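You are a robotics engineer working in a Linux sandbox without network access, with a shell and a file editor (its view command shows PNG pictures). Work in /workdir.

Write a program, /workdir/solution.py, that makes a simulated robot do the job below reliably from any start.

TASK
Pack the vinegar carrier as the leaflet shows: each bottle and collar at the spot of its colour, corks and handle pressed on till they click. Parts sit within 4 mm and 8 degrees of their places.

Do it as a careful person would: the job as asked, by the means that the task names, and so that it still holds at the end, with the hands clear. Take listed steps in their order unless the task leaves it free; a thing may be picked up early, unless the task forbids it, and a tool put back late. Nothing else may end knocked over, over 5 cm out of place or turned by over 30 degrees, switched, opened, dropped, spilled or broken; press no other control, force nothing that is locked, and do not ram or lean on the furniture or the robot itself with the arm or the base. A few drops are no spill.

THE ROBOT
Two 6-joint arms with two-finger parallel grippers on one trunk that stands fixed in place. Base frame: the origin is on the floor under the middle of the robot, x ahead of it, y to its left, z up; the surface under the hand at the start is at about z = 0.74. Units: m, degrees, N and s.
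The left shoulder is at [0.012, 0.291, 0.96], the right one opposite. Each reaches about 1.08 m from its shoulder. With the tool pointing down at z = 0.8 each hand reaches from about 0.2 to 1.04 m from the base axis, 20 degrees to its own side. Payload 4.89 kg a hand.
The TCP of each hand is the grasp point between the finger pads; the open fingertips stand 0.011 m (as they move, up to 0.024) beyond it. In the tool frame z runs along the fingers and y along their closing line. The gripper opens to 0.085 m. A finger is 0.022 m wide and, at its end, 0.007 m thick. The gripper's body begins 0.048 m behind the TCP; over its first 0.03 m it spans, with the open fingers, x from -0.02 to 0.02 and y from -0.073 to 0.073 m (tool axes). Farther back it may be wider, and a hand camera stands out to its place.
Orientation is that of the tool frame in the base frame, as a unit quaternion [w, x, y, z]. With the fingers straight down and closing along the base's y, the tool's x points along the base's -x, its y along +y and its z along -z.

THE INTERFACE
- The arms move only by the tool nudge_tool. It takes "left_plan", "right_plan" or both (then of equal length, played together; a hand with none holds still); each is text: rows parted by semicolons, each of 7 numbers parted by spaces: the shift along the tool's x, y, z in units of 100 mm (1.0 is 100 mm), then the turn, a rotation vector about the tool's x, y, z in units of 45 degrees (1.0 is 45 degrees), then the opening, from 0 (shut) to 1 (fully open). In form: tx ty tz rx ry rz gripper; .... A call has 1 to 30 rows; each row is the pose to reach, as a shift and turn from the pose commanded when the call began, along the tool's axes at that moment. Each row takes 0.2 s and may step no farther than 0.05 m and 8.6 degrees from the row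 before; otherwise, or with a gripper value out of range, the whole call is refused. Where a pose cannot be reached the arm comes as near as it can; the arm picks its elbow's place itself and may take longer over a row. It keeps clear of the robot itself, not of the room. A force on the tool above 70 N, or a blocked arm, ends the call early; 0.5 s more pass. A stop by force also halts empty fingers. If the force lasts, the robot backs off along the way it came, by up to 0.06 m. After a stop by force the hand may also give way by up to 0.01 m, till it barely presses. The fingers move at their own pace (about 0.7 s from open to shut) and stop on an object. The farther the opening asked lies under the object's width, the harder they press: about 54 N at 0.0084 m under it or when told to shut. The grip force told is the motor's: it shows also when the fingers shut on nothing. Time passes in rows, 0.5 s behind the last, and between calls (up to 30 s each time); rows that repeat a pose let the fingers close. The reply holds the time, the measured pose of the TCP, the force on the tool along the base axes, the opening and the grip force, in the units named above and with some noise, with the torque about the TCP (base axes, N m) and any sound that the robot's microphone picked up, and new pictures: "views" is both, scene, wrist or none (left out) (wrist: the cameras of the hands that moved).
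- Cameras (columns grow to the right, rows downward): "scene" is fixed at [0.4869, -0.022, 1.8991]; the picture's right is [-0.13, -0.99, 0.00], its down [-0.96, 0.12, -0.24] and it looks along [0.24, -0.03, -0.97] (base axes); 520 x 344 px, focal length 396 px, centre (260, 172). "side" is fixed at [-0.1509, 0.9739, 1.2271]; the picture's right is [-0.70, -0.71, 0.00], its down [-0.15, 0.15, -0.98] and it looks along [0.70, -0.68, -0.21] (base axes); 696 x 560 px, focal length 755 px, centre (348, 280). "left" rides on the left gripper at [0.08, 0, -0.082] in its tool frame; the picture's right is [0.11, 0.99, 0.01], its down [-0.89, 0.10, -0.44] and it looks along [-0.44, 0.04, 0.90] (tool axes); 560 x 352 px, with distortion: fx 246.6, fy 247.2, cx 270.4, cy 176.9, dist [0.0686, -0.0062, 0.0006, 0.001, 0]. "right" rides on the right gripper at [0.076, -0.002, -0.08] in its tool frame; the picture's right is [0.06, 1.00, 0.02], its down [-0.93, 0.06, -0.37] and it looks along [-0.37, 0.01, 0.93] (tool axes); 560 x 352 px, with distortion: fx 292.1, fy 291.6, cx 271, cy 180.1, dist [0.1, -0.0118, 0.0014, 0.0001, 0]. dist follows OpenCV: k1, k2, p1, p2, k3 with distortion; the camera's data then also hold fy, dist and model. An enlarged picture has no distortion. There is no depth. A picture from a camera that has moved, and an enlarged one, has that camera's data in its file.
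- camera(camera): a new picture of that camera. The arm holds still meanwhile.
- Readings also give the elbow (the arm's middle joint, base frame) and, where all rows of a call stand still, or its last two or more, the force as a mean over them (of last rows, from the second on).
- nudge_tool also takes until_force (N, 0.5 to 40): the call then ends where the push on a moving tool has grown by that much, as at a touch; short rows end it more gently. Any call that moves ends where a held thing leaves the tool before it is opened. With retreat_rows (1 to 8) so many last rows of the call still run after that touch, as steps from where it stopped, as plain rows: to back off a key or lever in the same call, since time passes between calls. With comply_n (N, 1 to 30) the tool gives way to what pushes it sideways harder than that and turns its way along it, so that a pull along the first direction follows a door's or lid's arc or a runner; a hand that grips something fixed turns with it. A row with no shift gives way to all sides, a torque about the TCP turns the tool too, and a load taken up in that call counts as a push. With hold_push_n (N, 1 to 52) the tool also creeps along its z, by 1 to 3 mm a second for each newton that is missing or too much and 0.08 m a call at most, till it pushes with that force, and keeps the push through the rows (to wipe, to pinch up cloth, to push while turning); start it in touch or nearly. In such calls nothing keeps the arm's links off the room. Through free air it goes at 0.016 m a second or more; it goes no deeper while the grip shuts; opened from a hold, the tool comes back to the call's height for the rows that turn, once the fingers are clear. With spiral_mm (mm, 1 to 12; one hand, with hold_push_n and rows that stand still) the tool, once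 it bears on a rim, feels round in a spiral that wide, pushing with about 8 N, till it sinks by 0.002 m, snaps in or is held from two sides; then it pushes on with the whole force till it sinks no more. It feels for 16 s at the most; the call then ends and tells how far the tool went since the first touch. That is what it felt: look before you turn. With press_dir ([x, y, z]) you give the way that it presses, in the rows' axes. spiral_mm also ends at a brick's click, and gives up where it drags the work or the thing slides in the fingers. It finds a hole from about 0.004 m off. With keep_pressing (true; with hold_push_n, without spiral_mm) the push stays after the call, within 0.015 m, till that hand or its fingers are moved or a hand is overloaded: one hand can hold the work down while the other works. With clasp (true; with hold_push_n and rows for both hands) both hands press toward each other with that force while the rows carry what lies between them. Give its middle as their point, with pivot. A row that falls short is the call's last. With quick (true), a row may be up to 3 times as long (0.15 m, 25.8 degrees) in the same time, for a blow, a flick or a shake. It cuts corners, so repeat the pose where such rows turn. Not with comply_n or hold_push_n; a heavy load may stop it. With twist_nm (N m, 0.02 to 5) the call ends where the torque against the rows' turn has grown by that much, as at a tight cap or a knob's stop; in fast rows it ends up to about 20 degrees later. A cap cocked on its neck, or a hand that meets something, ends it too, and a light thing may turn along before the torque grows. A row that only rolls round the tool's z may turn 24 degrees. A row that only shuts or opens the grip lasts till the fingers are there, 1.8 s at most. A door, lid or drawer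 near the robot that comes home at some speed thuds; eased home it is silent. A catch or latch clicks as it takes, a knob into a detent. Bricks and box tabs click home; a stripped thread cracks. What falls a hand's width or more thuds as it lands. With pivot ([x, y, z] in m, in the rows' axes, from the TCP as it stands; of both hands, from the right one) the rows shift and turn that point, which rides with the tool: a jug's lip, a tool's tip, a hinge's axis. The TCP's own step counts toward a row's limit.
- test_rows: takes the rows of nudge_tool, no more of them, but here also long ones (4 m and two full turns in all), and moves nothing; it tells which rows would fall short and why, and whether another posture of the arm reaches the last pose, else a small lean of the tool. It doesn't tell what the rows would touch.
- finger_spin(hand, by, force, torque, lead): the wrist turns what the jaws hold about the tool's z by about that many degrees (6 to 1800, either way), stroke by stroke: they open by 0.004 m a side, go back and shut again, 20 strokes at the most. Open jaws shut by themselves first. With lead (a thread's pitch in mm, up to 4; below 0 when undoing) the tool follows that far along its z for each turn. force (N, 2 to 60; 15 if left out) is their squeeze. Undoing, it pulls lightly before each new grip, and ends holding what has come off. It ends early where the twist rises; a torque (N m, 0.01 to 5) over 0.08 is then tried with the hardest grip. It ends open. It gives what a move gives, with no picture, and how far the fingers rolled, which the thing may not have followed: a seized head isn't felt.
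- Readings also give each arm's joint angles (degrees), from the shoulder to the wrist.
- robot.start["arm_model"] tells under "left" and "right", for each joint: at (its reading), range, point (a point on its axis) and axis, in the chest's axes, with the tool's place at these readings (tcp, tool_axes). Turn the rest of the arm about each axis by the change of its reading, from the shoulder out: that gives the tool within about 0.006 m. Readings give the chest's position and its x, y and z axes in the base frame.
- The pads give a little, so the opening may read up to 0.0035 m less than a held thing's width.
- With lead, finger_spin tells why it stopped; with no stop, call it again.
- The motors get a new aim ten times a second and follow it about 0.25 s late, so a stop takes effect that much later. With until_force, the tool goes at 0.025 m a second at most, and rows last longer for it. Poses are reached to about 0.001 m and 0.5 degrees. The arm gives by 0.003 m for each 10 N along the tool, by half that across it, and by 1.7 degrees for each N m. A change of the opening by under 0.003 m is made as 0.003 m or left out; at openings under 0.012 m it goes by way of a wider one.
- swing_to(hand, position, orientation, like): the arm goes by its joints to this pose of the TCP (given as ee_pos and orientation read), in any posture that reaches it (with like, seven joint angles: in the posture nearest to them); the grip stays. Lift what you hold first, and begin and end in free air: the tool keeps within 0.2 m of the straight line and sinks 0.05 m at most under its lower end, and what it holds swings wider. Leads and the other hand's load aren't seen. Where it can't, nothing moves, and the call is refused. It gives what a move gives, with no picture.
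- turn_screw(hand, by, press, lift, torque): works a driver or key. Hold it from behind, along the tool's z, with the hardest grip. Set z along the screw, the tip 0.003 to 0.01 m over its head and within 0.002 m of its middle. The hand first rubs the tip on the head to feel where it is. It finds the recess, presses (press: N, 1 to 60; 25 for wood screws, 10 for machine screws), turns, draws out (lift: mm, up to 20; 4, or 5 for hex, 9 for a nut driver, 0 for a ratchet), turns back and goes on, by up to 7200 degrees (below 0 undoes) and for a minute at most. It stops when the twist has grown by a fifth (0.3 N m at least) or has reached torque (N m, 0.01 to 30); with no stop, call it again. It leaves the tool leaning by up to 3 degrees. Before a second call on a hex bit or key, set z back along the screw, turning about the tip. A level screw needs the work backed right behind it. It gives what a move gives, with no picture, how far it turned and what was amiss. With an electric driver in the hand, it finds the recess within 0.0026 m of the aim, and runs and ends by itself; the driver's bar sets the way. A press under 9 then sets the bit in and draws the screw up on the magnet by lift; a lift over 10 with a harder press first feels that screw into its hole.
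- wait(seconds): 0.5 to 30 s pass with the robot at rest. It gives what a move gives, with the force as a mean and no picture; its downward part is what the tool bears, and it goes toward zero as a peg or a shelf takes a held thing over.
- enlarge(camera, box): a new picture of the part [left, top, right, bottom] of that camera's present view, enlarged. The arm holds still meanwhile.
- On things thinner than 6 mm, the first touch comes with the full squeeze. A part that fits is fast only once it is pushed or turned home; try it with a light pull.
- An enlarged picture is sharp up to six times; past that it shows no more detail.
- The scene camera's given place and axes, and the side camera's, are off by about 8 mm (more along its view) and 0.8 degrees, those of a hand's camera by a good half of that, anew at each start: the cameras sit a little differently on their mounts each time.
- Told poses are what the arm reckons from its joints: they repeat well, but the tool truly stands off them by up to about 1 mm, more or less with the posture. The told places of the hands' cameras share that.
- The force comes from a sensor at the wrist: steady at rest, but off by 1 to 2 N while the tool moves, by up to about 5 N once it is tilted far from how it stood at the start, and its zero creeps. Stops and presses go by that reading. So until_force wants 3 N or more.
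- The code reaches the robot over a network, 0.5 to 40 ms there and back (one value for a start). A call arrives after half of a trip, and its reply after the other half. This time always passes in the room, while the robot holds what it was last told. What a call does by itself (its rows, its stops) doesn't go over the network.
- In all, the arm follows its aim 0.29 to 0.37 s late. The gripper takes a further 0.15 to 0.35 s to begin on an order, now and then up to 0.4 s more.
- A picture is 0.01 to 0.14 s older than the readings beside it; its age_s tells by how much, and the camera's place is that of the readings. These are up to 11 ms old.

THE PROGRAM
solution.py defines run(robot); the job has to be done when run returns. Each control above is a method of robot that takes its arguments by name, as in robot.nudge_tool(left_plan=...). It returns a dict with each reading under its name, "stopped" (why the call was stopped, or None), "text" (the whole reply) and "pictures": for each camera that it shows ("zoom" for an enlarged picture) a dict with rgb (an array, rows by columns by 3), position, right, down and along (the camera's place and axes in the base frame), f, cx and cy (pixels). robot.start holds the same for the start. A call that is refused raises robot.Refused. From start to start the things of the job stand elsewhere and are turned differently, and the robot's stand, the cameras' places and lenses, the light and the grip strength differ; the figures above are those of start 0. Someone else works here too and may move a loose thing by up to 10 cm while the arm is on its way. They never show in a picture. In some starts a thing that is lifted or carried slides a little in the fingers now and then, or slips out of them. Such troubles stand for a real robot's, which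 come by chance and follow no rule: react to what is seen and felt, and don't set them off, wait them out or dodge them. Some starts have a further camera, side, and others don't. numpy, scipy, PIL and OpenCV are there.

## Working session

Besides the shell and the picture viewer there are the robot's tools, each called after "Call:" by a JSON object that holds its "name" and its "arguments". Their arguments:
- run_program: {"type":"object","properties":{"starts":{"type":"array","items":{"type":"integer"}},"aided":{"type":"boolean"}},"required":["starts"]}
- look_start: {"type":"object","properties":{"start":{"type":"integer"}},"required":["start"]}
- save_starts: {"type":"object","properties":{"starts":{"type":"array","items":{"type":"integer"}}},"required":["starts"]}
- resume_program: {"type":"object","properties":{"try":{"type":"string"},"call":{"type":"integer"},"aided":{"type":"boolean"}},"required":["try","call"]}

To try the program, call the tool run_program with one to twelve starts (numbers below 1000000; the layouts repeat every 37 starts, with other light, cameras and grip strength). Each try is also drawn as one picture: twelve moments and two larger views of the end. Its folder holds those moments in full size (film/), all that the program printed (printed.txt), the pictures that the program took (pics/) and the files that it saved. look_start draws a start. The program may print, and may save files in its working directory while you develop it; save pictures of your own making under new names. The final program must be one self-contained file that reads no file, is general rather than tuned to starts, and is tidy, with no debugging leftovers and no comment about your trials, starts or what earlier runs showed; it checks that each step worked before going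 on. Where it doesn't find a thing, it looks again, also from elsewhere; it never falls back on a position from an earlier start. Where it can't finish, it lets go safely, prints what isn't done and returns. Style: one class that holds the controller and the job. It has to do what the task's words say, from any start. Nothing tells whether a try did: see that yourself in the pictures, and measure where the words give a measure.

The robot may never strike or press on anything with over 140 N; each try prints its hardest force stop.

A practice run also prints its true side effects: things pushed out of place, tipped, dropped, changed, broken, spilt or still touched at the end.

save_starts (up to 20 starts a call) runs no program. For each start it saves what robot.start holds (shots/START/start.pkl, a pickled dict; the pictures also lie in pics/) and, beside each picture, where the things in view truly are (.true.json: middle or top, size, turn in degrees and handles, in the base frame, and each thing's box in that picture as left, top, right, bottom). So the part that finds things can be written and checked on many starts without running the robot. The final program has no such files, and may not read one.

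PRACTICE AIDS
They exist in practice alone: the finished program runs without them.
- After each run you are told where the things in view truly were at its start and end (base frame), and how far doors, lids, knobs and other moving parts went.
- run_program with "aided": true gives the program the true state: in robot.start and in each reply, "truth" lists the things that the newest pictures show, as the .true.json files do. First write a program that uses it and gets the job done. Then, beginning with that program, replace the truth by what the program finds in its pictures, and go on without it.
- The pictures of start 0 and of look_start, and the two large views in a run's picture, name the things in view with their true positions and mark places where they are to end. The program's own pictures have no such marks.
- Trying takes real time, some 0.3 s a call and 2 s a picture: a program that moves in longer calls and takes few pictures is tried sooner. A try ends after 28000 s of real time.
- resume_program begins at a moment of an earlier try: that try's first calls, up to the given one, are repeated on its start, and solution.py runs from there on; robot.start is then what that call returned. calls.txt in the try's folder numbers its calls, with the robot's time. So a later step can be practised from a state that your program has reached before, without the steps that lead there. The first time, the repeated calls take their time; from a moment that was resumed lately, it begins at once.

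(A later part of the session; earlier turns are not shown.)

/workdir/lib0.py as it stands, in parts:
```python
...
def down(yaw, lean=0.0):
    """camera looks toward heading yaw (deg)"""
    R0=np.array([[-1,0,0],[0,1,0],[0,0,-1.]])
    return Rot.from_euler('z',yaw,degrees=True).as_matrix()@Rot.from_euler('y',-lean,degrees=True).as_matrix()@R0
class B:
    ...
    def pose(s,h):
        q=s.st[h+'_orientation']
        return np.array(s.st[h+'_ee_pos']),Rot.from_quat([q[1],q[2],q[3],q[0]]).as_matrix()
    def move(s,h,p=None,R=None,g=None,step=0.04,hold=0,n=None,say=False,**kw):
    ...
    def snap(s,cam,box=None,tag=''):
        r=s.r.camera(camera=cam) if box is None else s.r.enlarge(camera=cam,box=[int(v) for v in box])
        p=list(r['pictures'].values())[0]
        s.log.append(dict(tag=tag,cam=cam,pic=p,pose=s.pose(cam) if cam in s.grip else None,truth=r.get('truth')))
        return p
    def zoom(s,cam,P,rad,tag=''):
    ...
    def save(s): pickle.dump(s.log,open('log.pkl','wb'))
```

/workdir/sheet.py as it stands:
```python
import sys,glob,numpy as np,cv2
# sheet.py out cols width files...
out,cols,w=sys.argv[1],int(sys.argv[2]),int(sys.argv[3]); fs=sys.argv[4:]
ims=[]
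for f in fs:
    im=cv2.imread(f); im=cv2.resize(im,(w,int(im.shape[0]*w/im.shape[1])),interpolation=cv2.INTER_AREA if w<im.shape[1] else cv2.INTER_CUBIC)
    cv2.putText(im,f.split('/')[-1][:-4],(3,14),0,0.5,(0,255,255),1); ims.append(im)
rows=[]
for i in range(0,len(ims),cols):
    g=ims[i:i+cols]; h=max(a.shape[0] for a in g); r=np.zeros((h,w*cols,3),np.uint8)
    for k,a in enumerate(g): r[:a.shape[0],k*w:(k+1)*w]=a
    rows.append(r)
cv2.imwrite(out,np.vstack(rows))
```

```bash
cd /workdir; cat runs/005*/printed.txt | sed -E 's/the force on the tool changed.*got//; s/\[\]//' | cut -c1-420
```

```text
[[0.633, 0.197, 0.826], [0.643, 0.137, 0.826], [0.652, 0.077, 0.826]] ['stopped', 'text', 'clock', 'left_ee_pos', 'left_orientation', 'left_wrist_force', 'left_torque', 'left_opening', 'left_grip_force', 'left_joint angles', 'left_elbow', 'right_ee_pos', 'right_orientation', 'right_wrist_force', 'right_torque', 'right_opening', 'right_grip_force', 'right_joint angles', 'right_elbow', 'chest position', 'chest axes', '
== red n
   fine [ 674. -229.  764.] t 90.2 [ 674.4 -228.4  764. ] [ 0.14  0.34 -0.24] F [-0.1, -0.4, 0.6] open 0.0472 0.0 
   fine [ 674. -229.  764.] t 91.1 [ 674.4 -228.4  764. ] [ 0.1  -0.24 -0.24] F [-0.3, -0.2, 0.9] open 0.0472 0.1 
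   fine [ 674. -229.  764.] t 92.0 [ 673.4 -229.5  763.9] [-0.26  0.22  0.33] F [-0.4, 0.6, 0.8] open 0.0472 0.0 
   fine [ 674. -229.  764.] t 92.8 [ 673.5 -229.6  764. ] [-0.25  0.06  0.24] F [-0.2, 0.4, 0.7] open 0.0472 0.1 
ask 32.5 t 95.2 [ 674.1 -229.5  764. ] [ 0.24  0.1  -0.24] F [-0.2, 0.2, 0.4] open 0.0324 0.0 
ask 32.0 t 97.5 [ 674.1 -229.5  764. ] [ 0.24  0.1  -0.24] F [-0.1, 0.1, 0.3] open 0.0324 0.0 
ask 31.5 t 100.1 [ 674.1 -229.5  764. ] [ 0.24  0.1  -0.24] F [0.2, 0.0, 0.5] open 0.0312 0.1 
ask 31.2 t 102.4 [ 674.1 -229.5  764. ] [ 0.24  0.1  -0.24] F [-0.2, 0.1, 0.5] open 0.0312 0.0 
ask 31.0 t 105.0 [ 674.1 -229.5  764. ] [ 0.24  0.1  -0.24] F [-0.5, 0.3, 0.6] open 0.0312 0.0 
ask 30.7 t 107.5 [ 674.1 -229.5  764. ] [ 0.24  0.1  -0.24] F [-0.2, 0.3, 0.4] open 0.0308 3.1 
ask 30.4 t 109.8 [ 674.1 -229.5  764. ] [ 0.24  0.1  -0.24] F [-0.2, 0.2, 0.5] open 0.0312 1.5 
ask 30.0 t 112.4 [ 674.1 -229.5  764.1] [ 0.24  0.1  -0.24] F [0.1, 0.0, 0.6] open 0.0308 4.9 
ask 30.7 t 114.9 [ 674.1 -229.5  764.1] [ 0.24  0.1  -0.24] F [-0.5, 0.0, 0.5] open 0.0312 2.4 
lifted t 117.0 [ 672.8 -227.7 1016.7] [-0.22 -0.26  0.24] F [0.0, -0.1, -0.4] open 0.0312 2.1 
   fine [633. 197. 939.] t 120.9 [633.5 197.4 939.6] [0.3  0.35 0.24] F [-0.1, 0.3, 0.7] open 0.0312 2.3 
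   fine [633. 197. 939.] t 121.8 [632.3 196.1 939.5] [-0.15 -0.17  0.24] F [-0.1, 0.1, 0.3] open 0.0312 2.5 
   fine [633. 197. 939.] t 122.7 [633.4 197.3 938.5] [-0.22 -0.26 -0.24] F [-0.1, 0.2, 0.1] open 0.0312 2.4 
   fine [633. 197. 939.] t 123.5 [633.5 197.2 938.5] [ 0.3   0.35 -0.24] F [-0.2, -0.2, 0.1] open 0.0312 1.9 
   T red neck collar [0.633, 0.197, 0.919] 0 [0.911, 0.926]
down t 126.7 [632.5 197.2 893.5] [ 0.26 -0.22  0.24] F [1.2, -0.1, 2.2] open 0.0312 3.8 
   T bottle carrier [0.641, 0.137, 0.842] 0 [0.737, 0.947]
   T raspberry vinegar bottle [0.633, 0.197, 0.826] 0 [0.744, 0.908]
   T red neck collar [0.633, 0.197, 0.879] 1 [0.871, 0.887]
   T tarragon vinegar bottle [0.643, 0.137, 0.826] 0 [0.744, 0.908]
   T honey vinegar bottle [0.652, 0.077, 0.826] 0 [0.744, 0.908]
== green n
   fine [ 696. -170.  764.] t 135.0 [ 696.2 -169.5  764.5] [ 0.07  0.09 -0.4 ] F [0.0, 0.1, -0.2] open 0.0472 0.1 
   fine [ 696. -170.  764.] t 135.9 [ 696.2 -170.1  763.5] [0.07 0.09 0.08] F [-0.2, 0.0, 0.7] open 0.0472 0.1 
ask 31.5 t 138.4 [ 696.2 -170.9  763.2] [0.07 0.09 0.08] F [-0.1, 0.1, 0.1] open 0.032 0.2 
ask 31.0 t 140.8 [ 696.2 -170.9  763.2] [0.07 0.09 0.08] F [0.0, 0.2, 0.5] open 0.0308 0.0 
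ask 30.5 t 143.1 [ 696.3 -170.1  763.4] [0.07 0.09 0.08] F [0.3, -0.3, 0.2] open 0.0308 0.0 
ask 30.7 t 145.5 [ 696.3 -170.1  763.4] [0.07 0.09 0.08] F [0.0, -0.5, 0.4] open 0.0312 0.2 
lifted t 147.5 [ 694.4 -170.3 1017.7] [ 0.17 -0.15  0.08] F [-0.3, 0.0, -0.1] open 0.0308 0.1 
   fine [643. 137. 939.] t 151.0 [643.3 136.6 939.4] [0.   0.   0.08] F [0.0, -0.2, 0.5] open 0.0308 0.2 
   fine [643. 137. 939.] t 151.9 [643.3 136.6 939.5] [ 0.01 -0.16  0.08] F [-0.2, -0.5, 0.3] open 0.0308 0.0 
   fine [643. 137. 939.] t 152.8 [643.3 137.6 938.4] [ 0.05  0.41 -0.4 ] F [-0.5, 0.0, 0.4] open 0.0308 0.0 
   fine [643. 137. 939.] t 153.6 [642.4 136.5 939.4] [ 0.01 -0.16  0.08] F [0.1, 0.4, 0.3] open 0.0308 0.1 
   T green neck collar [0.696, -0.17, 0.744] 0 [0.737, 0.752]
down t 156.7 [643.  136.9 891.3] [0.   0.   0.08] F [-0.1, 0.1, 0.1] open 0.0308 0.0 
   T bottle carrier [0.641, 0.137, 0.842] 0 [0.737, 0.947]
   T raspberry vinegar bottle [0.633, 0.197, 0.826] 0 [0.744, 0.908]
   T tarragon vinegar bottle [0.643, 0.137, 0.826] 0 [0.744, 0.908]
   T green neck collar [0.696, -0.17, 0.744] 0 [0.737, 0.752]
   T honey vinegar bottle [0.652, 0.077, 0.826] 0 [0.744, 0.908]
== yellow n
   fine [742.  38. 764.] t 163.7 [742.7  38.2 764.2] [-0.48 -0.04 -0.4 ] F [-0.4, -0.1, 0.1] open 0.0467 0.0 
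   fine [742.  38. 764.] t 164.6 [741.7  38.2 763.6] [0.07 0.09 0.24] F [-0.1, -0.1, 0.0] open 0.0467 0.1 
   fine [742.  38. 764.] t 165.4 [741.8  38.2 763.7] [0.07 0.09 0.24] F [0.0, 0.0, 0.2] open 0.0467 0.0 
   fine [742.  38. 764.] t 166.3 [741.5  38.1 764.6] [ 0.16  0.01 -0.24] F [0.0, -0.3, 0.5] open 0.0467 0.2 
ask 30.7 t 168.7 [742.4  38.  764.6] [ 0.16  0.01 -0.24] F [0.3, -0.4, 0.4] open 0.0312 1.4 
lifted t 170.7 [ 741.9   38.3 1017. ] [ 0.16  0.01 -0.24] F [-0.3, -0.2, -0.1] open 0.0312 1.2 
   fine [652.  77. 939.] t 173.1 [651.9  77.5 938.9] [0.15 0.17 0.24] F [0.2, 0.1, 0.4] open 0.0312 1.2 
   fine [652.  77. 939.] t 173.9 [651.9  76.3 939.5] [ 0.16  0.01 -0.24] F [-0.5, -0.2, 0.4] open 0.0312 1.0 
   fine [652.  77. 939.] t 174.8 [651.7  77.5 939. ] [-0.28 -0.51  0.24] F [-0.4, -0.4, 1.0] open 0.0312 1.3 
   fine [652.  77. 939.] t 175.7 [651.8  76.6 938.6] [ 0.31  0.19 -0.4 ] F [-0.1, -0.2, 0.1] open 0.0312 1.1 
   T yellow neck collar [0.651, 0.076, 0.918] 0 [0.911, 0.926]
down t 178.8 [652.   77.2 892.4] [-0.09  0.07 -0.08] F [0.4, 0.1, 1.2] open 0.0312 0.4 
   T bottle carrier [0.641, 0.137, 0.842] 0 [0.737, 0.947]
   T raspberry vinegar bottle [0.633, 0.197, 0.826] 0 [0.744, 0.908]
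   T tarragon vinegar bottle [0.643, 0.137, 0.826] 0 [0.744, 0.908]
   T honey vinegar bottle [0.651, 0.077, 0.826] 0 [0.744, 0.908]
   T yellow neck collar [0.652, 0.077, 0.879] 2 [0.871, 0.887]
== cork [0.512, 0.03, 0.75]
   fine [512.  30. 773.] t 185.8 [511.6  29.8 773.3] [ 0.    0.   -0.08] F [-0.1, 0.1, 0.4] open 0.0472 0.1 
   fine [512.  30. 773.] t 186.7 [512.5  30.6 772.6] [ 0.01 -0.16 -0.08] F [-0.4, -0.2, 0.3] open 0.0472 0.1 
   fine [512.  30. 773.] t 187.5 [511.3  29.5 772.5] [ 0.01 -0.16 -0.08] F [-0.4, -0.1, 0.5] open 0.0472 0.0 
   fine [512.  30. 773.] t 188.4 [512.3  30.7 773.8] [-0.11  0.4   0.01] F [-0.6, 0.3, -0.2] open 0.0472 0.0 
grip t 189.9 [512.2  30.7 773.8] [-0.11  0.4   0.01] F [-0.7, 0.1, -0.1] open 0.0276 83.9 
   fine [633. 197. 948.] t 194.7 [633.3 196.3 948. ] [-0.37 -0.44 -0.08] F [-0.1, 0.0, 0.5] open 0.0276 84.0 
   fine [633. 197. 948.] t 195.6 [632.5 197.7 948.1] [0.24 0.1  0.01] F [0.2, 0.0, 0.1] open 0.0276 83.8 
   fine [633. 197. 948.] t 196.4 [633.3 196.8 947.6] [0.24 0.1  0.01] F [-0.1, 0.5, 0.3] open 0.0276 83.6 
   fine [633. 197. 948.] t 197.3 [633.3 197.1 948.1] [-0.25  0.06  0.01] F [-0.4, -0.1, 0.1] open 0.0276 84.0 
   T cork stopper [0.633, 0.196, 0.924] 0 [0.911, 0.938]
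   T cork stopper [0.784, 0.076, 0.75] 0 [0.737, 0.763]
   T cork stopper [0.855, -0.135, 0.75] 0 [0.737, 0.763]
clock: 199.2 | right_ee_pos: [0.6332, 0.197, 0.9305] | right_orientation: [0.002, 0.76, -0.649, 0.001] | right_wrist_force: [0.1, 0.2, 1.4] | right_torque: [-0.02, -0.01, 0.0] | right_opening: 0.0276 | right_grip_force: 83.3 | right_joint angles: [38.0, 53.7, 0.0, 41.9, 95.3, 90.2, -60.9] | right joints allow a turn about the tool's z of: [230.0, -110.0] | stopped in row 7 (right hand): 
down t 199.2 [633.2 197.  930.5] [-0.25  0.06  0.01] F [0.1, 0.2, 1.4] open 0.0276 83.3 ["stopped in row 7 (right hand): "]
push 10 t 201.1 [633.5 197.4 930.2] [-0.07 -0.09  0.01] F [-0.4, -0.5, 11.4] open 0.0276 83.7 
push 20 t 202.9 [633.4 197.3 930. ] [ 0.2  -0.47  0.01] F [-0.2, 0.1, 20.6] open 0.0276 83.4 
push 30 t 204.8 [633.6 197.9 929.7] [ 0.3  -0.71  0.01] F [-1.0, -0.7, 30.9] open 0.0276 84.2 
push 45 t 206.7 [634.2 198.3 915.7] [ 0.3  -0.71  0.01] F [-1.3, -1.0, 34.7] open 0.0272 84.0 
   T cork stopper [0.634, 0.197, 0.907] 0 [0.894, 0.92]
   T cork stopper [0.784, 0.076, 0.75] 0 [0.737, 0.763]
   T cork stopper [0.855, -0.135, 0.75] 0 [0.737, 0.763]
== cork [0.784, 0.076, 0.75]
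   fine [784.  76. 773.] t 214.7 [783.8  76.  773.1] [ 0.17 -0.15  0.01] F [0.0, -0.5, 0.3] open 0.0464 0.2 
grip t 216.4 [783.7  76.  773.2] [ 0.17 -0.15  0.01] F [0.3, -0.1, 0.7] open 0.0281 83.9 
   fine [643. 137. 948.] t 221.0 [642.6 137.5 947.1] [ 0.14  0.34 -0.08] F [-0.4, 0.0, 0.5] open 0.0281 83.8 
   fine [643. 137. 948.] t 221.8 [642.4 136.6 948.4] [ 0.26 -0.22 -0.08] F [-0.4, -0.3, 0.1] open 0.0281 83.6 
   fine [643. 137. 948.] t 222.7 [643.7 136.7 948.1] [-0.35  0.3  -0.08] F [-0.3, -0.3, -0.5] open 0.0281 83.4 
   fine [643. 137. 948.] t 223.6 [642.3 137.6 947.8] [ 0.17 -0.15 -0.08] F [0.5, -0.1, -0.7] open 0.0281 83.6 
   T cork stopper [0.634, 0.197, 0.907] 0 [0.894, 0.92]
   T cork stopper [0.642, 0.137, 0.925] 0 [0.911, 0.938]
   T cork stopper [0.855, -0.135, 0.75] 0 [0.737, 0.763]
clock: 225.5 | right_ee_pos: [0.6429, 0.1372, 0.93] | right_orientation: [-0.002, 0.76, -0.65, 0.0] | right_wrist_force: [0.4, 1.0, 1.4] | right_torque: [-0.02, -0.02, 0.01] | right_opening: 0.0281 | right_grip_force: 83.6 | right_joint angles: [34.1, 46.8, 0.0, 54.8, 101.9, 89.9, -64.8] | right joints allow a turn about the tool's z of: [240.0, -110.0] | stopped in row 7 (right hand): 
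down t 225.5 [642.9 137.2 930. ] [ 0.17 -0.15 -0.08] F [0.4, 1.0, 1.4] open 0.0281 83.6 ["stopped in row 7 (right hand): "]
spiral t 242.8 [641.4 137.  930. ] [ 0.11 -0.4  -0.24] F [1.9, 0.5, 8.1] open 0.0281 84.0 ['the right tool went since the first touch: [-0.0017, -0.0005, 0.0001]']
   T cork stopper [0.634, 0.197, 0.907] 0 [0.894, 0.92]
   T cork stopper [0.642, 0.137, 0.907] 0 [0.894, 0.92]
   T cork stopper [0.855, -0.135, 0.75] 0 [0.737, 0.763]
== cork [0.855, -0.135, 0.75]
   fine [ 855. -135.  773.] t 251.4 [ 855.1 -135.2  773.7] [ 0.19 -0.31 -0.24] F [-0.5, -0.3, 0.5] open 0.0464 0.1 
grip t 253.6 [ 855.  -135.1  773.3] [ 0.19 -0.31 -0.24] F [0.1, 0.0, 0.2] open 0.0 61.0 
   fine [651.  77. 948.] t 258.8 [650.3  77.5 947.7] [0.2  0.58 0.24] F [0.2, 0.2, -0.1] open 0.0 60.6 
   fine [651.  77. 948.] t 259.6 [651.4  76.7 949. ] [-0.32 -0.03 -0.24] F [-0.1, 0.3, 0.1] open 0.0 61.1 
   fine [651.  77. 948.] t 260.5 [651.3  77.7 948. ] [ 0.11 -0.4   0.08] F [0.4, 0.3, -0.1] open 0.0 60.7 
   fine [651.  77. 948.] t 261.4 [651.5  76.4 947.8] [0.07 0.09 0.08] F [-0.4, 0.1, 0.0] open 0.0 60.0 
   T cork stopper [0.634, 0.197, 0.907] 0 [0.894, 0.92]
   T cork stopper [0.642, 0.137, 0.907] 0 [0.894, 0.92]
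   T cork stopper [0.856, -0.061, 0.75] 0 [0.737, 0.763]
clock: 263.2 | right_ee_pos: [0.6507, 0.0771, 0.9313] | right_orientation: [0.0, 0.761, -0.649, -0.001] | right_wrist_force: [-0.2, -0.1, 1.2] | right_torque: [-0.02, -0.02, -0.01] | right_opening: 0.0 | right_grip_force: 73.6 | right_joint angles: [30.0, 41.7, 0.0, 63.7, 105.3, 89.9, -69.1] | right joints allow a turn about the tool's z of: [240.0, -100.0] | stopped in row 6 (right hand): 
down t 263.2 [650.7  77.1 931.3] [0.07 0.09 0.08] F [-0.2, -0.1, 1.2] open 0.0 73.6 ["stopped in row 6 (right hand): "]
spiral t 280.5 [650.7  74.9 931.2] [ 0.17 -0.15  0.57] F [0.5, 1.8, 6.3] open 0.0 73.7 ['the right tool went since the first touch: [-0.0003, -0.0023, 0.0002]']
   T cork stopper [0.633, 0.197, 0.907] 0 [0.894, 0.92]
   T cork stopper [0.642, 0.137, 0.907] 0 [0.894, 0.92]
   T cork stopper [0.856, -0.061, 0.75] 0 [0.737, 0.763]
   T oak handle [0.77, -0.131, 0.744] 0 [0.737, 0.752]
== handle
   T oak handle [0.77, -0.131, 0.744] 0 [0.737, 0.752]
   fine [ 770. -131.  764.] t 290.0 [ 769.3 -131.2  764.2] [-0.32  0.03 -0.09] F [0.1, -0.2, -0.2] open 0.0472 0.0 
   fine [ 770. -131.  764.] t 290.9 [ 770.1 -131.1  764.4] [-0.32  0.03 -0.09] F [-0.3, 0.2, 0.5] open 0.0472 0.1 
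grip t 293.0 [ 770.  -131.1  764.6] [-0.07  0.09 -0.09] F [-0.5, 0.9, 0.9] open 0.0228 83.5 
   fine [642. 137. 979.] t 298.6 [642.2 137.  979.2] [ 0.01 -0.16  0.24] F [-0.3, 0.1, -0.1] open 0.0228 83.6 
   T bottle carrier [0.641, 0.136, 0.842] 0 [0.737, 0.947]
   T oak handle [0.641, 0.137, 0.959] 0 [0.951, 0.967]
clock: 300.7 | right_ee_pos: [0.6425, 0.1366, 0.9606] | right_orientation: [0.0, 0.76, -0.649, -0.002] | right_wrist_force: [-0.2, -0.4, 1.2] | right_torque: [0.01, -0.02, 0.0] | right_opening: 0.0228 | right_grip_force: 84.0 | right_joint angles: [34.0, 46.0, 0.0, 51.7, 97.7, 89.7, -65.0] | right joints allow a turn about the tool's z of: [240.0, -110.0] | stopped in row 7 (right hand): 
down t 300.7 [642.5 136.6 960.6] [0.15 0.17 0.01] F [-0.2, -0.4, 1.2] open 0.0228 84.0 ["stopped in row 7 (right hand): "]
push 10 t 302.6 [642.6 136.6 960.3] [0.32 0.03 0.01] F [-0.8, -1.1, 9.5] open 0.0228 83.4 
push 20 t 304.4 [642.5 136.7 960.2] [0.32 0.03 0.01] F [-0.2, -1.6, 18.6] open 0.0228 83.8 
push 30 t 306.3 [642.7 136.6 959.3] [ 0.42 -0.21  0.08] F [-4.0, -3.9, 29.1] open 0.0228 83.7 ['heard: snap']
push 45 t 308.2 [643.  137.2 952.3] [ 0.35 -0.3   0.01] F [-4.8, -4.6, 40.9] open 0.0228 83.6 
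   T bottle carrier [0.642, 0.137, 0.842] 0 [0.737, 0.946]
   T raspberry vinegar bottle [0.634, 0.197, 0.826] 0 [0.744, 0.908]
   T red neck collar [0.633, 0.198, 0.879] 1 [0.871, 0.887]
   T tarragon vinegar bottle [0.643, 0.137, 0.826] 0 [0.744, 0.908]
   T green neck collar [0.696, -0.17, 0.744] 0 [0.737, 0.752]
   T honey vinegar bottle [0.652, 0.077, 0.826] 0 [0.744, 0.908]
   T yellow neck collar [0.652, 0.077, 0.879] 1 [0.871, 0.887]
   T cork stopper [0.634, 0.198, 0.907] 0 [0.894, 0.92]
   T cork stopper [0.643, 0.137, 0.907] 0 [0.894, 0.92]
   T cork stopper [0.856, -0.061, 0.75] 0 [0.737, 0.763]
   T oak handle [0.642, 0.137, 0.939] 0 [0.931, 0.947]
```

```bash
cd /workdir; awk '$2>240 && $2<250' runs/005_start16/calls.txt
cat > e4.py <<'E'
def run(robot):
    b=B(robot)
    z0=0.737; s=0.95; h='right'; yw=99
    at=lambda P,z:[P[0],P[1],z0+z]
    def tr(*names):
        r=robot.camera(camera=h)
        for t in r['truth']:
            if any(n in t['name'] for n in names): print('   T',t['name'],t['centre'],t['tilt'],t['foot_top_z'])
        return r['truth']
    def rep(tag):
        p,R=b.pose(h); r=b.st
        print(tag,'t',r['clock'],np.round(p*1000,1),np.round(Rot.from_matrix(R@down(yw).T).as_rotvec(degrees=True),2),'F',r[h+'_wrist_force'],'open',r[h+'_opening'],r[h+'_grip_force'],[l[:80] for l in r['text'].split('\n') if not l.startswith(('left','right_','chest','clock','right j'))])
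    b.say=lambda h,r:0
    b.zoom('side',at([0.64,0.15],0.16),0.06)
    for Q,g in (([0.634,0.197],0),([0.642,0.137],0.15)):
        b.move(h,at(Q,0.27),down(yw),g=g)
        b.move(h,at(Q,0.215),down(yw))
        b.move(h,at(Q,0.195),down(yw),until_force=5,step=0.004); rep('touch')
        for f in (20,30,35,40,45,52):
            r=b.move(h,n=6,hold_push_n=f); rep('push %d'%f)
            if 'heard' in r['text']: print({k:v for k,v in r.items() if not k.startswith(('left','right_','chest','text'))})
        b.move(h,at(Q,0.27),down(yw)); rep('up'); tr('cork')
    b.zoom('side',at([0.64,0.15],0.16),0.06)
    # look level at the corks
    b.move(h,[0.50,0.10,z0+0.27],down(0,45),g=1)
    b.snap(h); b.zoom(h,at([0.648,0.107],0.16),0.045)
    b.move(h,[0.50,-0.10,z0+0.15],down(0))
    for g in (0,0.3,0.5,1):
        b.move(h,[0.50,-0.10,z0+0.035],down(0),g=g)
        b.move(h,[0.50,-0.10,z0+0.0],down(0),until_force=4,step=0.003); rep('table %s'%g)
    b.move(h,[0.50,-0.10,z0+0.15],down(0))
    print(robot.test_rows(right_plan='0 0 0 0 0 1 1; -3 0 0 0 0 1 1; -6 0 0 0 0 1 1'))
    print(robot.test_rows(right_plan='0 0 0 0 0 1 1'))
    import time
    t=time.process_time(); a=np.random.rand(1000,1000)
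    for i in range(20): np.sin(a)
    print('cpu',time.process_time()-t)
    b.save()
E
cat lib0.py e4.py > solution.py; python3 -c "
import time,numpy as np
t=time.process_time(); a=np.random.rand(1000,1000)
for i in range(20): np.sin(a)
print('cpu',time.process_time()-t)"
```

```text
171 242.8 s nudge_tool
172 245.1 s nudge_tool
173 246.2 s nudge_tool
174 246.2 s camera
175 248.7 s nudge_tool
cpu 0.24830705499999997
```

Call:
{"name": "resume_program", "arguments": {"try": "005_start16", "call": 174, "aided": true}}

```text
start 16: the program crashed; ended at 246 s after 0 calls; force stops 0; side effects: none; picture: runs/006_start16/film.png
truly, at the start (base frame, m): bottle carrier middle [0.619, 0.056, 0.842], turned -81.0 degrees; raspberry vinegar bottle middle [0.739, 0.29, 0.818], turned -40.0 degrees; red neck collar middle [0.674, -0.229, 0.744], turned -79.0 degrees; tarragon vinegar bottle middle [0.637, 0.487, 0.818], turned 94.0 degrees; green neck collar middle [0.696, -0.17, 0.744], turned 117.0 degrees; honey vinegar bottle middle [0.563, 0.341, 0.818], turned -33.0 degrees; yellow neck collar middle [0.742, 0.038, 0.744], turned 14.0 degrees; cork stopper middle [0.512, 0.03, 0.75], turned 161.0 degrees; cork stopper middle [0.784, 0.076, 0.75], turned 9.0 degrees; cork stopper middle [0.855, -0.135, 0.75], turned 164.0 degrees; oak handle middle [0.77, -0.131, 0.744], turned -102.0 degrees
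truly, at the end (base frame, m): bottle carrier middle [0.642, 0.137, 0.842], turned -81.0 degrees; raspberry vinegar bottle middle [0.633, 0.197, 0.826], turned -37.0 degrees; red neck collar middle [0.633, 0.197, 0.879], turned -76.0 degrees; tarragon vinegar bottle middle [0.642, 0.137, 0.826], turned 94.0 degrees; green neck collar middle [0.696, -0.17, 0.744], turned 117.0 degrees; honey vinegar bottle middle [0.651, 0.077, 0.826], turned -34.0 degrees; yellow neck collar middle [0.652, 0.077, 0.879], turned 15.0 degrees; cork stopper middle [0.634, 0.197, 0.907], turned 162.0 degrees; cork stopper middle [0.642, 0.137, 0.907], turned 8.0 degrees; cork stopper middle [0.855, -0.135, 0.75], turned 164.0 degrees; oak handle middle [0.77, -0.131, 0.744], turned -102.0 degrees
Traceback (most recent call last):
  File "solution.py", line 59, in run
    b.zoom('side',at([0.64,0.15],0.16),0.06)
    ~~~~~~^^^^^^^^^^^^^^^^^^^^^^^^^^^^^^^^^^
  File "solution.py", line 35, in zoom
    c=s.r.start['pictures'][cam]
      ~~~~~~~~~~~~~~~~~~~~~^^^^^
KeyError: 'side'
```

```bash
cd /workdir; head -22 runs/006*/printed.txt | cut -c1-420;  F=(runs/006_start16/pics/*zoom.png); python3 sheet.py v/a.png 3 620 ${F[@]: -3}
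```

```text
Traceback (most recent call last):
  File "solution.py", line 59, in run
    b.zoom('side',at([0.64,0.15],0.16),0.06)
    ~~~~~~^^^^^^^^^^^^^^^^^^^^^^^^^^^^^^^^^^
  File "solution.py", line 35, in zoom
    c=s.r.start['pictures'][cam]
      ~~~~~~~~~~~~~~~~~~~~~^^^^^
KeyError: 'side'Traceback (most recent call last):
  File "/workdir/sheet.py", line 13, in <module>
    cv2.imwrite(out,np.vstack(rows))
                    ~~~~~~~~~^^^^^^
    return _nx.concatenate(arrs, 0, dtype=dtype, casting=casting)
           ~~~~~~~~~~~~~~~^^^^^^^^^^^^^^^^^^^^^^^^^^^^^^^^^^^^^^^
ValueError: need at least one array to concatenate
```

View /workdir/v/a.png

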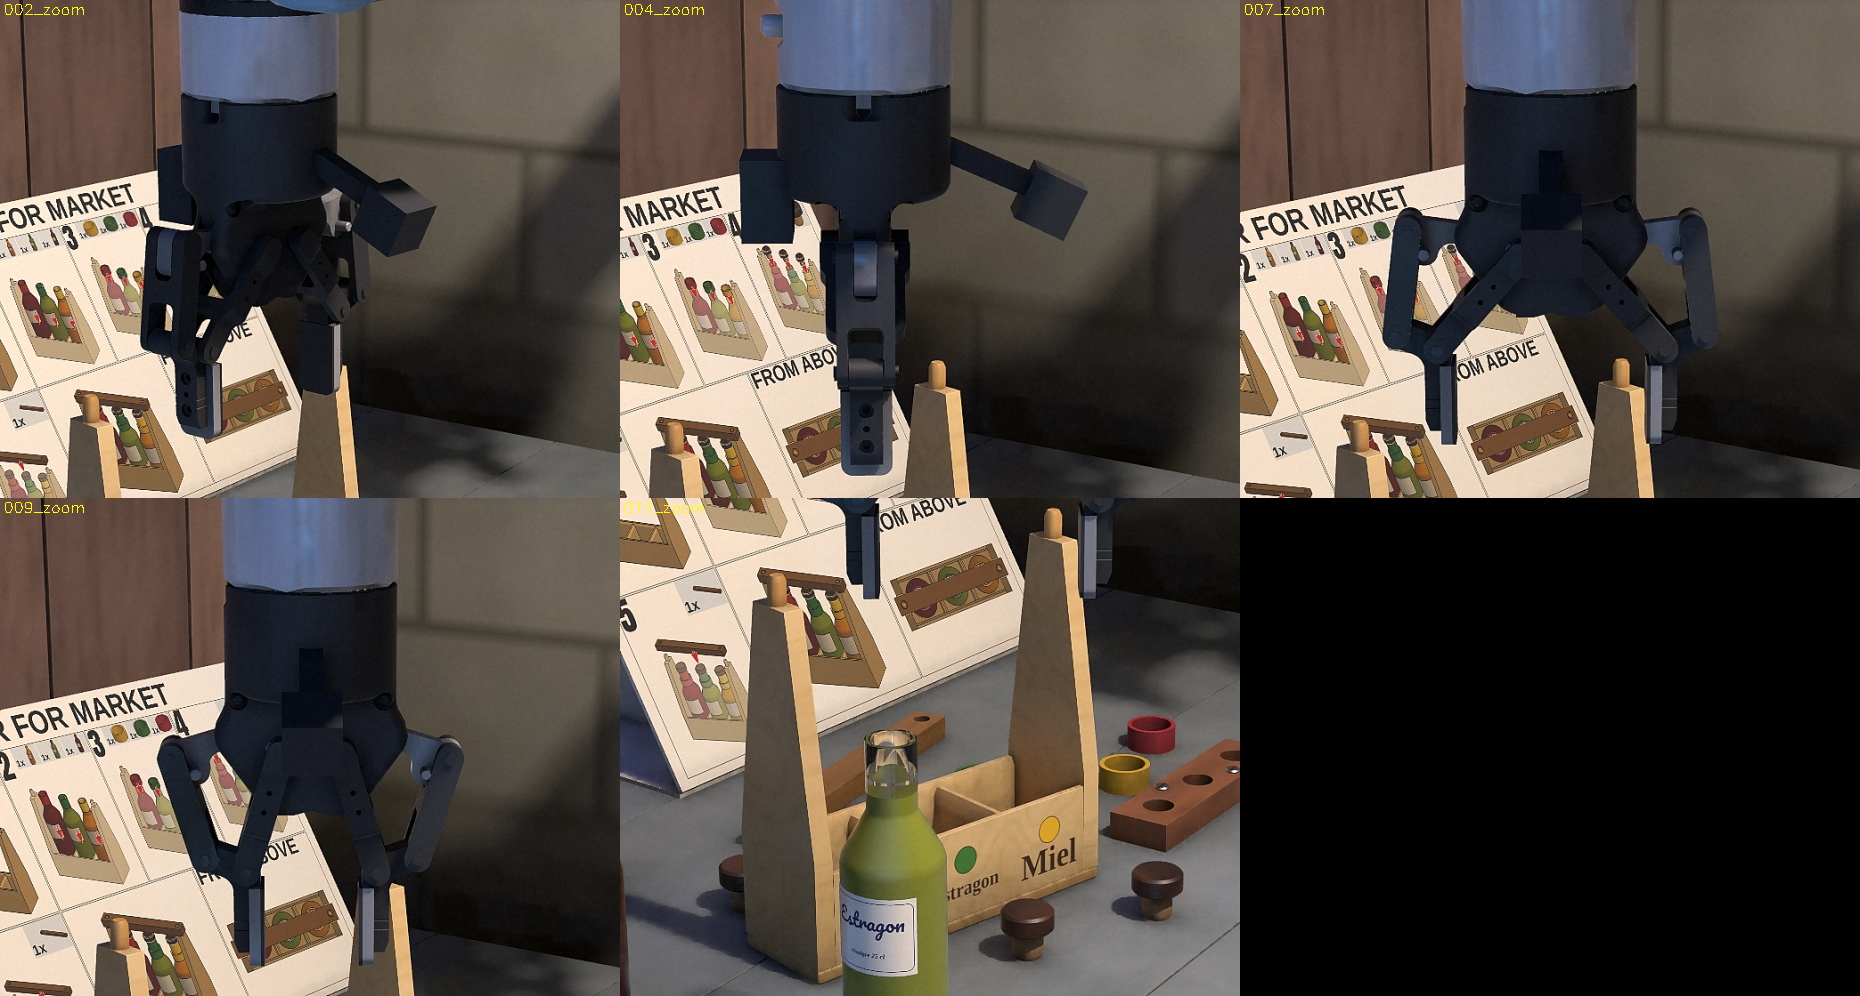

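```bash
cd /workdir; sed -i "s/^    b=B(robot)$/    b=B(robot); robot.start['pictures'].update(robot.camera(camera='side')['pictures'])/" e4.py; cat lib0.py e4.py > solution.py; rm v/a.png
```

```text
(no output)
```

Call:
{"name": "resume_program", "arguments": {"try": "005_start16", "call": 174, "aided": true}}

```text
start 16: the program ran to its end; ended at 300 s after 40 calls; force stops 0; side effects: none; picture: runs/007_start16/film.png
truly, at the start (base frame, m): bottle carrier middle [0.619, 0.056, 0.842], turned -81.0 degrees; raspberry vinegar bottle middle [0.739, 0.29, 0.818], turned -40.0 degrees; red neck collar middle [0.674, -0.229, 0.744], turned -79.0 degrees; tarragon vinegar bottle middle [0.637, 0.487, 0.818], turned 94.0 degrees; green neck collar middle [0.696, -0.17, 0.744], turned 117.0 degrees; honey vinegar bottle middle [0.563, 0.341, 0.818], turned -33.0 degrees; yellow neck collar middle [0.742, 0.038, 0.744], turned 14.0 degrees; cork stopper middle [0.512, 0.03, 0.75], turned 161.0 degrees; cork stopper middle [0.784, 0.076, 0.75], turned 9.0 degrees; cork stopper middle [0.855, -0.135, 0.75], turned 164.0 degrees; oak handle middle [0.77, -0.131, 0.744], turned -102.0 degrees
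truly, at the end (base frame, m): bottle carrier middle [0.642, 0.137, 0.842], turned -81.0 degrees; raspberry vinegar bottle middle [0.634, 0.198, 0.826], turned -37.0 degrees; red neck collar middle [0.634, 0.198, 0.879], turned -77.0 degrees; tarragon vinegar bottle middle [0.644, 0.138, 0.826], turned 94.0 degrees; green neck collar middle [0.696, -0.17, 0.744], turned 117.0 degrees; honey vinegar bottle middle [0.652, 0.077, 0.826], turned -34.0 degrees; yellow neck collar middle [0.652, 0.078, 0.879], turned 15.0 degrees; cork stopper middle [0.634, 0.198, 0.906], turned 161.0 degrees; cork stopper middle [0.644, 0.138, 0.906], turned 7.0 degrees; cork stopper middle [0.855, -0.135, 0.75], turned 164.0 degrees; oak handle middle [0.77, -0.131, 0.744], turned -102.0 degrees
ame': 'yellow neck collar', 'centre': [0.652, 0.078, 0.879], 'size': [0.031, 0.031, 0.015], 'yaw': 15.0, 'tilt': 1, 'foot_top_z': [0.871, 0.887]}, {'name': 'cork stopper', 'centre': [0.634, 0.198, 0.906], 'size': [0.028, 0.028, 0.027], 'yaw': 161.0, 'tilt': 0, 'foot_top_z': [0.892, 0.919]}, {'name': 'cork stopper', 'centre': [0.644, 0.138, 0.906], 'size': [0.028, 0.028, 0.027], 'yaw': 7.0, 'tilt': 0, 'foot_top_z': [0.892, 0.919]}, {'name': 'cork stopper', 'centre': [0.855, -0.135, 0.75], 'size': [0.028, 0.028, 0.027], 'yaw': 164.0, 'tilt': 0, 'foot_top_z': [0.737, 0.763]}, {'name': 'oak handle', 'centre': [0.77, -0.131, 0.744], 'size': [0.206, 0.023, 0.015], 'yaw': -102.0, 'tilt': 0, 'foot_top_z': [0.737, 0.752]}], 'pictures': {}}
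{'stopped': None, 'text': 'every row is in reach', 'every row is in reach': '', 'truth': [{'name': 'bottle carrier', 'centre': [0.642, 0.137, 0.842], 'size': [0.195, 0.064, 0.21], 'yaw': -81.0, 'tilt': 0, 'foot_top_z': [0.737, 0.947]}, {'name': 'raspberry vinegar bottle', 'centre': [0.634, 0.198, 0.826], 'size': [0.049, 0.049, 0.163], 'yaw': -37.0, 'tilt': 0, 'foot_top_z': [0.744, 0.908]}, {'name': 'red neck collar', 'centre': [0.634, 0.198, 0.879], 'size': [0.031, 0.031, 0.015], 'yaw': -77.0, 'tilt': 1, 'foot_top_z': [0.871, 0.887]}, {'name': 'tarragon vinegar bottle', 'centre': [0.644, 0.138, 0.826], 'size': [0.049, 0.049, 0.163], 'yaw': 94.0, 'tilt': 0, 'foot_top_z': [0.744, 0.908]}, {'name': 'green neck collar', 'centre': [0.696, -0.17, 0.744], 'size': [0.031, 0.031, 0.015], 'yaw': 117.0, 'tilt': 0, 'foot_top_z': [0.737, 0.752]}, {'name': 'honey vinegar bottle', 'centre': [0.652, 0.077, 0.826], 'size': [0.049, 0.049, 0.163], 'yaw': -34.0, 'tilt': 0, 'foot_top_z': [0.744, 0.908]}, {'name': 'yellow neck collar', 'centre': [0.652, 0.078, 0.879], 'size': [0.031, 0.031, 0.015], 'yaw': 15.0, 'tilt': 1, 'foot_top_z': [0.871, 0.887]}, {'name': 'cork stopper', 'centre': [0.634, 0.198, 0.906], 'size': [0.028, 0.028, 0.027], 'yaw': 161.0, 'tilt': 0, 'foot_top_z': [0.892, 0.919]}, {'name': 'cork stopper', 'centre': [0.644, 0.138, 0.906], 'size': [0.028, 0.028, 0.027], 'yaw': 7.0, 'tilt': 0, 'foot_top_z': [0.892, 0.919]}, {'name': 'cork stopper', 'centre': [0.855, -0.135, 0.75], 'size': [0.028, 0.028, 0.027], 'yaw': 164.0, 'tilt': 0, 'foot_top_z': [0.737, 0.763]}, {'name': 'oak handle', 'centre': [0.77, -0.131, 0.744], 'size': [0.206, 0.023, 0.015], 'yaw': -102.0, 'tilt': 0, 'foot_top_z': [0.737, 0.752]}], 'pictures': {}}
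cpu 0.189192032
```

```bash
cd /workdir; head -22 runs/007*/printed.txt | cut -c1-420;  F=(runs/007_start16/pics/*zoom.png); python3 sheet.py v/a.png 3 500 ${F[@]: -3}
```

```text
touch t 249.9 [634.4 197.6 943.8] [0.22 0.26 0.08] F [-0.1, -0.5, 1.0] open 0.0 73.4 ['stopped in row 5 (right hand): the force on the tool changed by as much as was a']
push 20 t 251.7 [634.5 198.  943.3] [ 0.42 -0.21  0.08] F [-0.3, -1.3, 20.7] open 0.0 73.8 []
push 30 t 253.6 [634.6 197.7 943.2] [ 0.61 -0.52  0.08] F [-0.8, -0.7, 30.5] open 0.0 74.0 []
push 35 t 255.5 [634.7 197.8 943.1] [ 0.62 -0.68  0.08] F [-1.1, -0.9, 34.1] open 0.0 73.9 []
push 40 t 257.4 [635.  198.1 942.9] [ 0.78 -0.67  0.08] F [-2.2, -2.0, 41.0] open 0.0 73.4 []
push 45 t 259.2 [634.6 198.2 942. ] [ 0.62 -0.68  0.08] F [-2.4, -2.4, 45.1] open 0.0 74.0 ['heard: snap']
{'stopped': None, 'clock': 259.2, "right joints allow a turn about the tool's z of": [230.0, -110.0], 'heard': 'snap', 'truth': [{'name': 'bottle carrier', 'centre': [0.642, 0.137, 0.841], 'size': [0.195, 0.064, 0.21], 'yaw': -81.0, 'tilt': 0, 'foot_top_z': [0.736, 0.946]}, {'name': 'raspberry vinegar bottle', 'centre': [0.634, 0.198, 0.826], 'size': [0.049, 0.049, 0.163], 'yaw': -37.0, 'tilt': 0, 'foot_top_z': [0.74
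push 52 t 261.1 [634.8 198.3 941.9] [ 0.64 -0.84  0.08] F [-3.2, -3.1, 52.1] open 0.0 73.2 []
up t 262.2 [634.1 196.7 976.7] [-0.65  1.01 -0.4 ] F [0.0, 0.5, -1.0] open 0.0 59.9 []
   T cork stopper [0.634, 0.198, 0.906] 0 [0.892, 0.919]
   T cork stopper [0.642, 0.137, 0.907] 0 [0.894, 0.92]
   T cork stopper [0.855, -0.135, 0.75] 0 [0.737, 0.763]
touch t 265.8 [642.4 137.8 944.3] [-0.06 -0.25  0.08] F [-0.1, 0.3, 0.9] open 0.0128 0.1 ['stopped in row 4 (right hand): the force on the tool changed by as much as was a']
push 20 t 267.6 [642.8 137.9 943.8] [ 0.26 -0.22  0.08] F [-0.9, -0.6, 20.2] open 0.0128 0.1 []
push 30 t 269.5 [642.7 137.7 943.6] [ 0.45 -0.53  0.17] F [-0.4, -0.3, 29.9] open 0.0128 0.8 []
push 35 t 271.4 [643.1 137.9 943.4] [ 0.37 -0.62  0.08] F [-1.1, -0.8, 35.4] open 0.0132 1.0 []
push 40 t 273.3 [643.6 138.4 943.5] [ 0.37 -0.62  0.08] F [-2.1, -1.3, 39.2] open 0.0132 1.8 []
push 45 t 275.1 [643.8 138.4 942.4] [ 0.37 -0.62  0.24] F [-2.7, -1.8, 44.7] open 0.0132 1.9 ['heard: snap']
{'stopped': None, 'clock': 275.1, "right joints allow a turn about the tool's z of": [240.0, -110.0], 'heard': 'snap', 'truth': [{'name': 'bottle carrier', 'centre': [0.642, 0.137, 0.841], 'size': [0.195, 0.064, 0.21], 'yaw': -81.0, 'tilt': 0, 'foot_top_z': [0.736, 0.946]}, {'name': 'raspberry vinegar bottle', 'centre': [0.634, 0.198, 0.826], 'size': [0.049, 0.049, 0.163], 'yaw': -37.0, 'tilt': 0, 'foot_top_z': [0.74
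push 52 t 277.0 [643.5 138.5 942.3] [ 0.55 -0.77  0.17] F [-2.8, -2.5, 51.4] open 0.0132 2.9 []
up t 278.1 [641.3 136.4 977.5] [-0.36  0.46  0.08] F [0.0, -0.2, -0.3] open 0.0128 0.0 []
   T cork stopper [0.634, 0.198, 0.906] 0 [0.892, 0.919]
```

View /workdir/v/a.png

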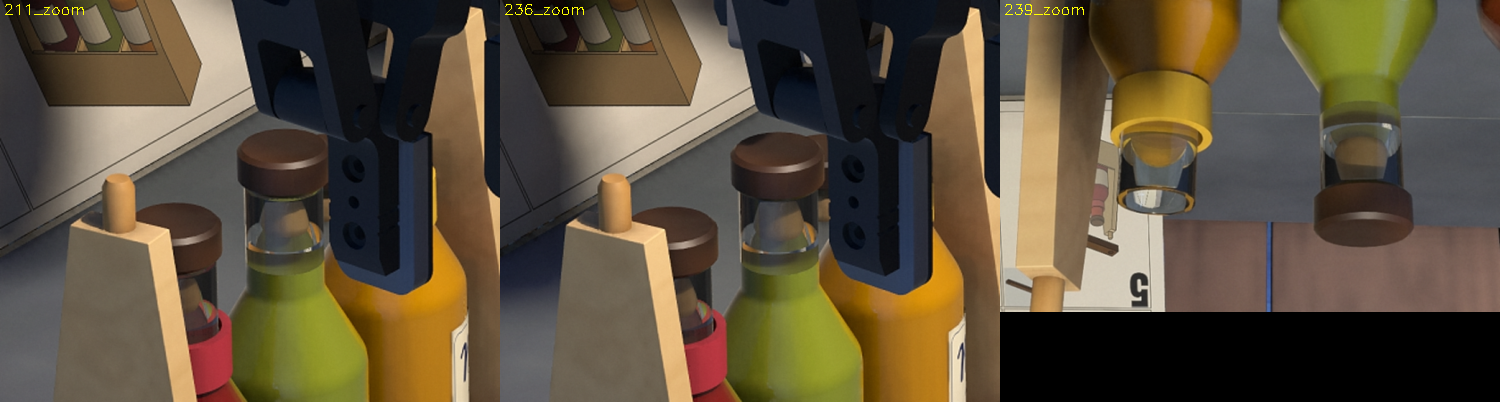

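```bash
cd /workdir; sed -n 25,30p runs/007*/printed.txt | cut -c1-330
cat > e5.py <<'E'
def run(robot):
    import cv2
    b=B(robot); b.say=lambda h,r:print('STOP',r['stopped'])
    b.move('left',[0.33,0.50,1.12],down(0)); b.move('right',[0.30,-0.42,1.12],down(0))
    b.snap('scene',tag='scene')
    T={}
    for t in robot.start['truth']+b.log[-1]['truth']: T[(t['name'],tuple(t['centre']))]=t
    T=list(T.values())
    for x in (0,160,320):
        for y in (0,106,212):
            b.snap('scene',[x,y,x+200,y+132],'tile')
    get=lambda n:[t for t in T if n in t['name']]
    c=get('carrier')[0]; C=np.array(c['centre']); z0=c['foot_top_z'][0]
    base={'left':np.array([0.06,0.42]),'right':np.array([0.06,-0.42])}
    def view(h,P,z,yaw,lean,back,rad,tag):
        P=np.array(P); d=P[:2]-base[h]; a=np.degrees(np.arctan2(d[1],d[0]))+yaw
        q=P[:2]-back*np.array([np.cos(np.radians(a)),np.sin(np.radians(a))])
        lim=np.hypot(np.sqrt(0.80**2-(z0+z+0.242-0.96)**2)+0.1,0.13)-(0.0 if abs(yaw)<70 else 0.005*lean)
        e=q-base[h]; q=base[h]+e*min(1,lim/np.linalg.norm(e))
        b.move(h,[*q,z0+z],down(a,lean))
        b.zoom(h,P,rad,tag)
    for h in ('left','right'):
        for yaw,lean,back in ((0,20,0.10),(80,0,0.02),(-80,0,0.02),(0,-10,-0.04)):
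            view(h,[C[0],C[1],z0+0.06],0.31,yaw,lean,back,0.16,'carrier')
        b.snap(h,tag='wide')
        if h=='left':
            for n in ('rasp','tarr','honey'):
                P=get(n)[0]['centre']
                for yaw in (-60,60):
                    view(h,[P[0],P[1],z0+0.12],0.29,yaw,0,0.02,0.07,n)
            b.move('left',[0.33,0.50,1.12],down(0))
        else:
            for t in get('collar')+get('cork')+get('handle'):
                view(h,t['centre'],0.29,0,0,0.0,0.13 if 'handle' in t['name'] else 0.06,t['name'])
    for e in b.log:
        e['pic']['rgb']=cv2.imencode('.png',e['pic']['rgb'])[1]
    st={k:v for k,v in robot.start.items() if k!='pictures'}
    st['pictures']={k:{a:v for a,v in p.items() if a!='rgb'} for k,p in robot.start['pictures'].items()}
    pickle.dump(dict(log=b.log,start=st,truth=T),open('log.pkl','wb'))
E
cat lib0.py e5.py > solution.py; df -h . | tail -1
```

```text
table 0 t 287.2 [ 500.3 -100.4  760.4] [ -0.25  -0.3  -99.23] F [0.3, -0.2, 0.5] open 0.0 66.2 ['stopped in row 6 (right hand): the force on the tool changed by as much as was a']
table 0.3 t 290.5 [ 500.2 -100.3  760.3] [ 8.000e-02  1.000e-01 -9.866e+01] F [0.0, 0.0, 0.8] open 0.026 0.0 ['stopped in row 6 (right hand): the force on the tool changed by as much as was a']
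table 0.5 t 294.0 [ 500.3 -100.3  758.5] [ 8.000e-02  1.000e-01 -9.923e+01] F [0.2, -0.3, 0.2] open 0.0428 0.1 ['stopped in row 7 (right hand): the force on the tool changed by as much as was a']
table 1 t 298.2 [499.8 -99.2 747.3] [-7.000e-02 -2.800e-01 -9.877e+01] F [0.1, -0.3, 0.3] open 0.0853 0.2 ['stopped in row 11 (right hand): the force on the tool changed by as much as was ']
{'stopped': None, 'text': 'right hand would fall short: row 3 (row 3: joint 3 at its end (1 is at the shoulder); short by 0.187 m and 0.0 degrees; no clear posture reaches the last pose from here)', 'right hand would fall short': 'row 3 (row 3: joint 3 at its end (1 is at the shoulder); short by 0.187 m and 0.0 degrees; no clear
{'stopped': None, 'text': 'every row is in reach', 'every row is in reach': '', 'truth': [{'name': 'bottle carrier', 'centre': [0.642, 0.137, 0.842], 'size': [0.195, 0.064, 0.21], 'yaw': -81.0, 'tilt': 0, 'foot_top_z': [0.737, 0.947]}, {'name': 'raspberry vinegar bottle', 'centre': [0.634, 0.198, 0.826], 'size': [0.049, 0.049, 0
/dev/vda        252G  1.5G   80G   2% /
```

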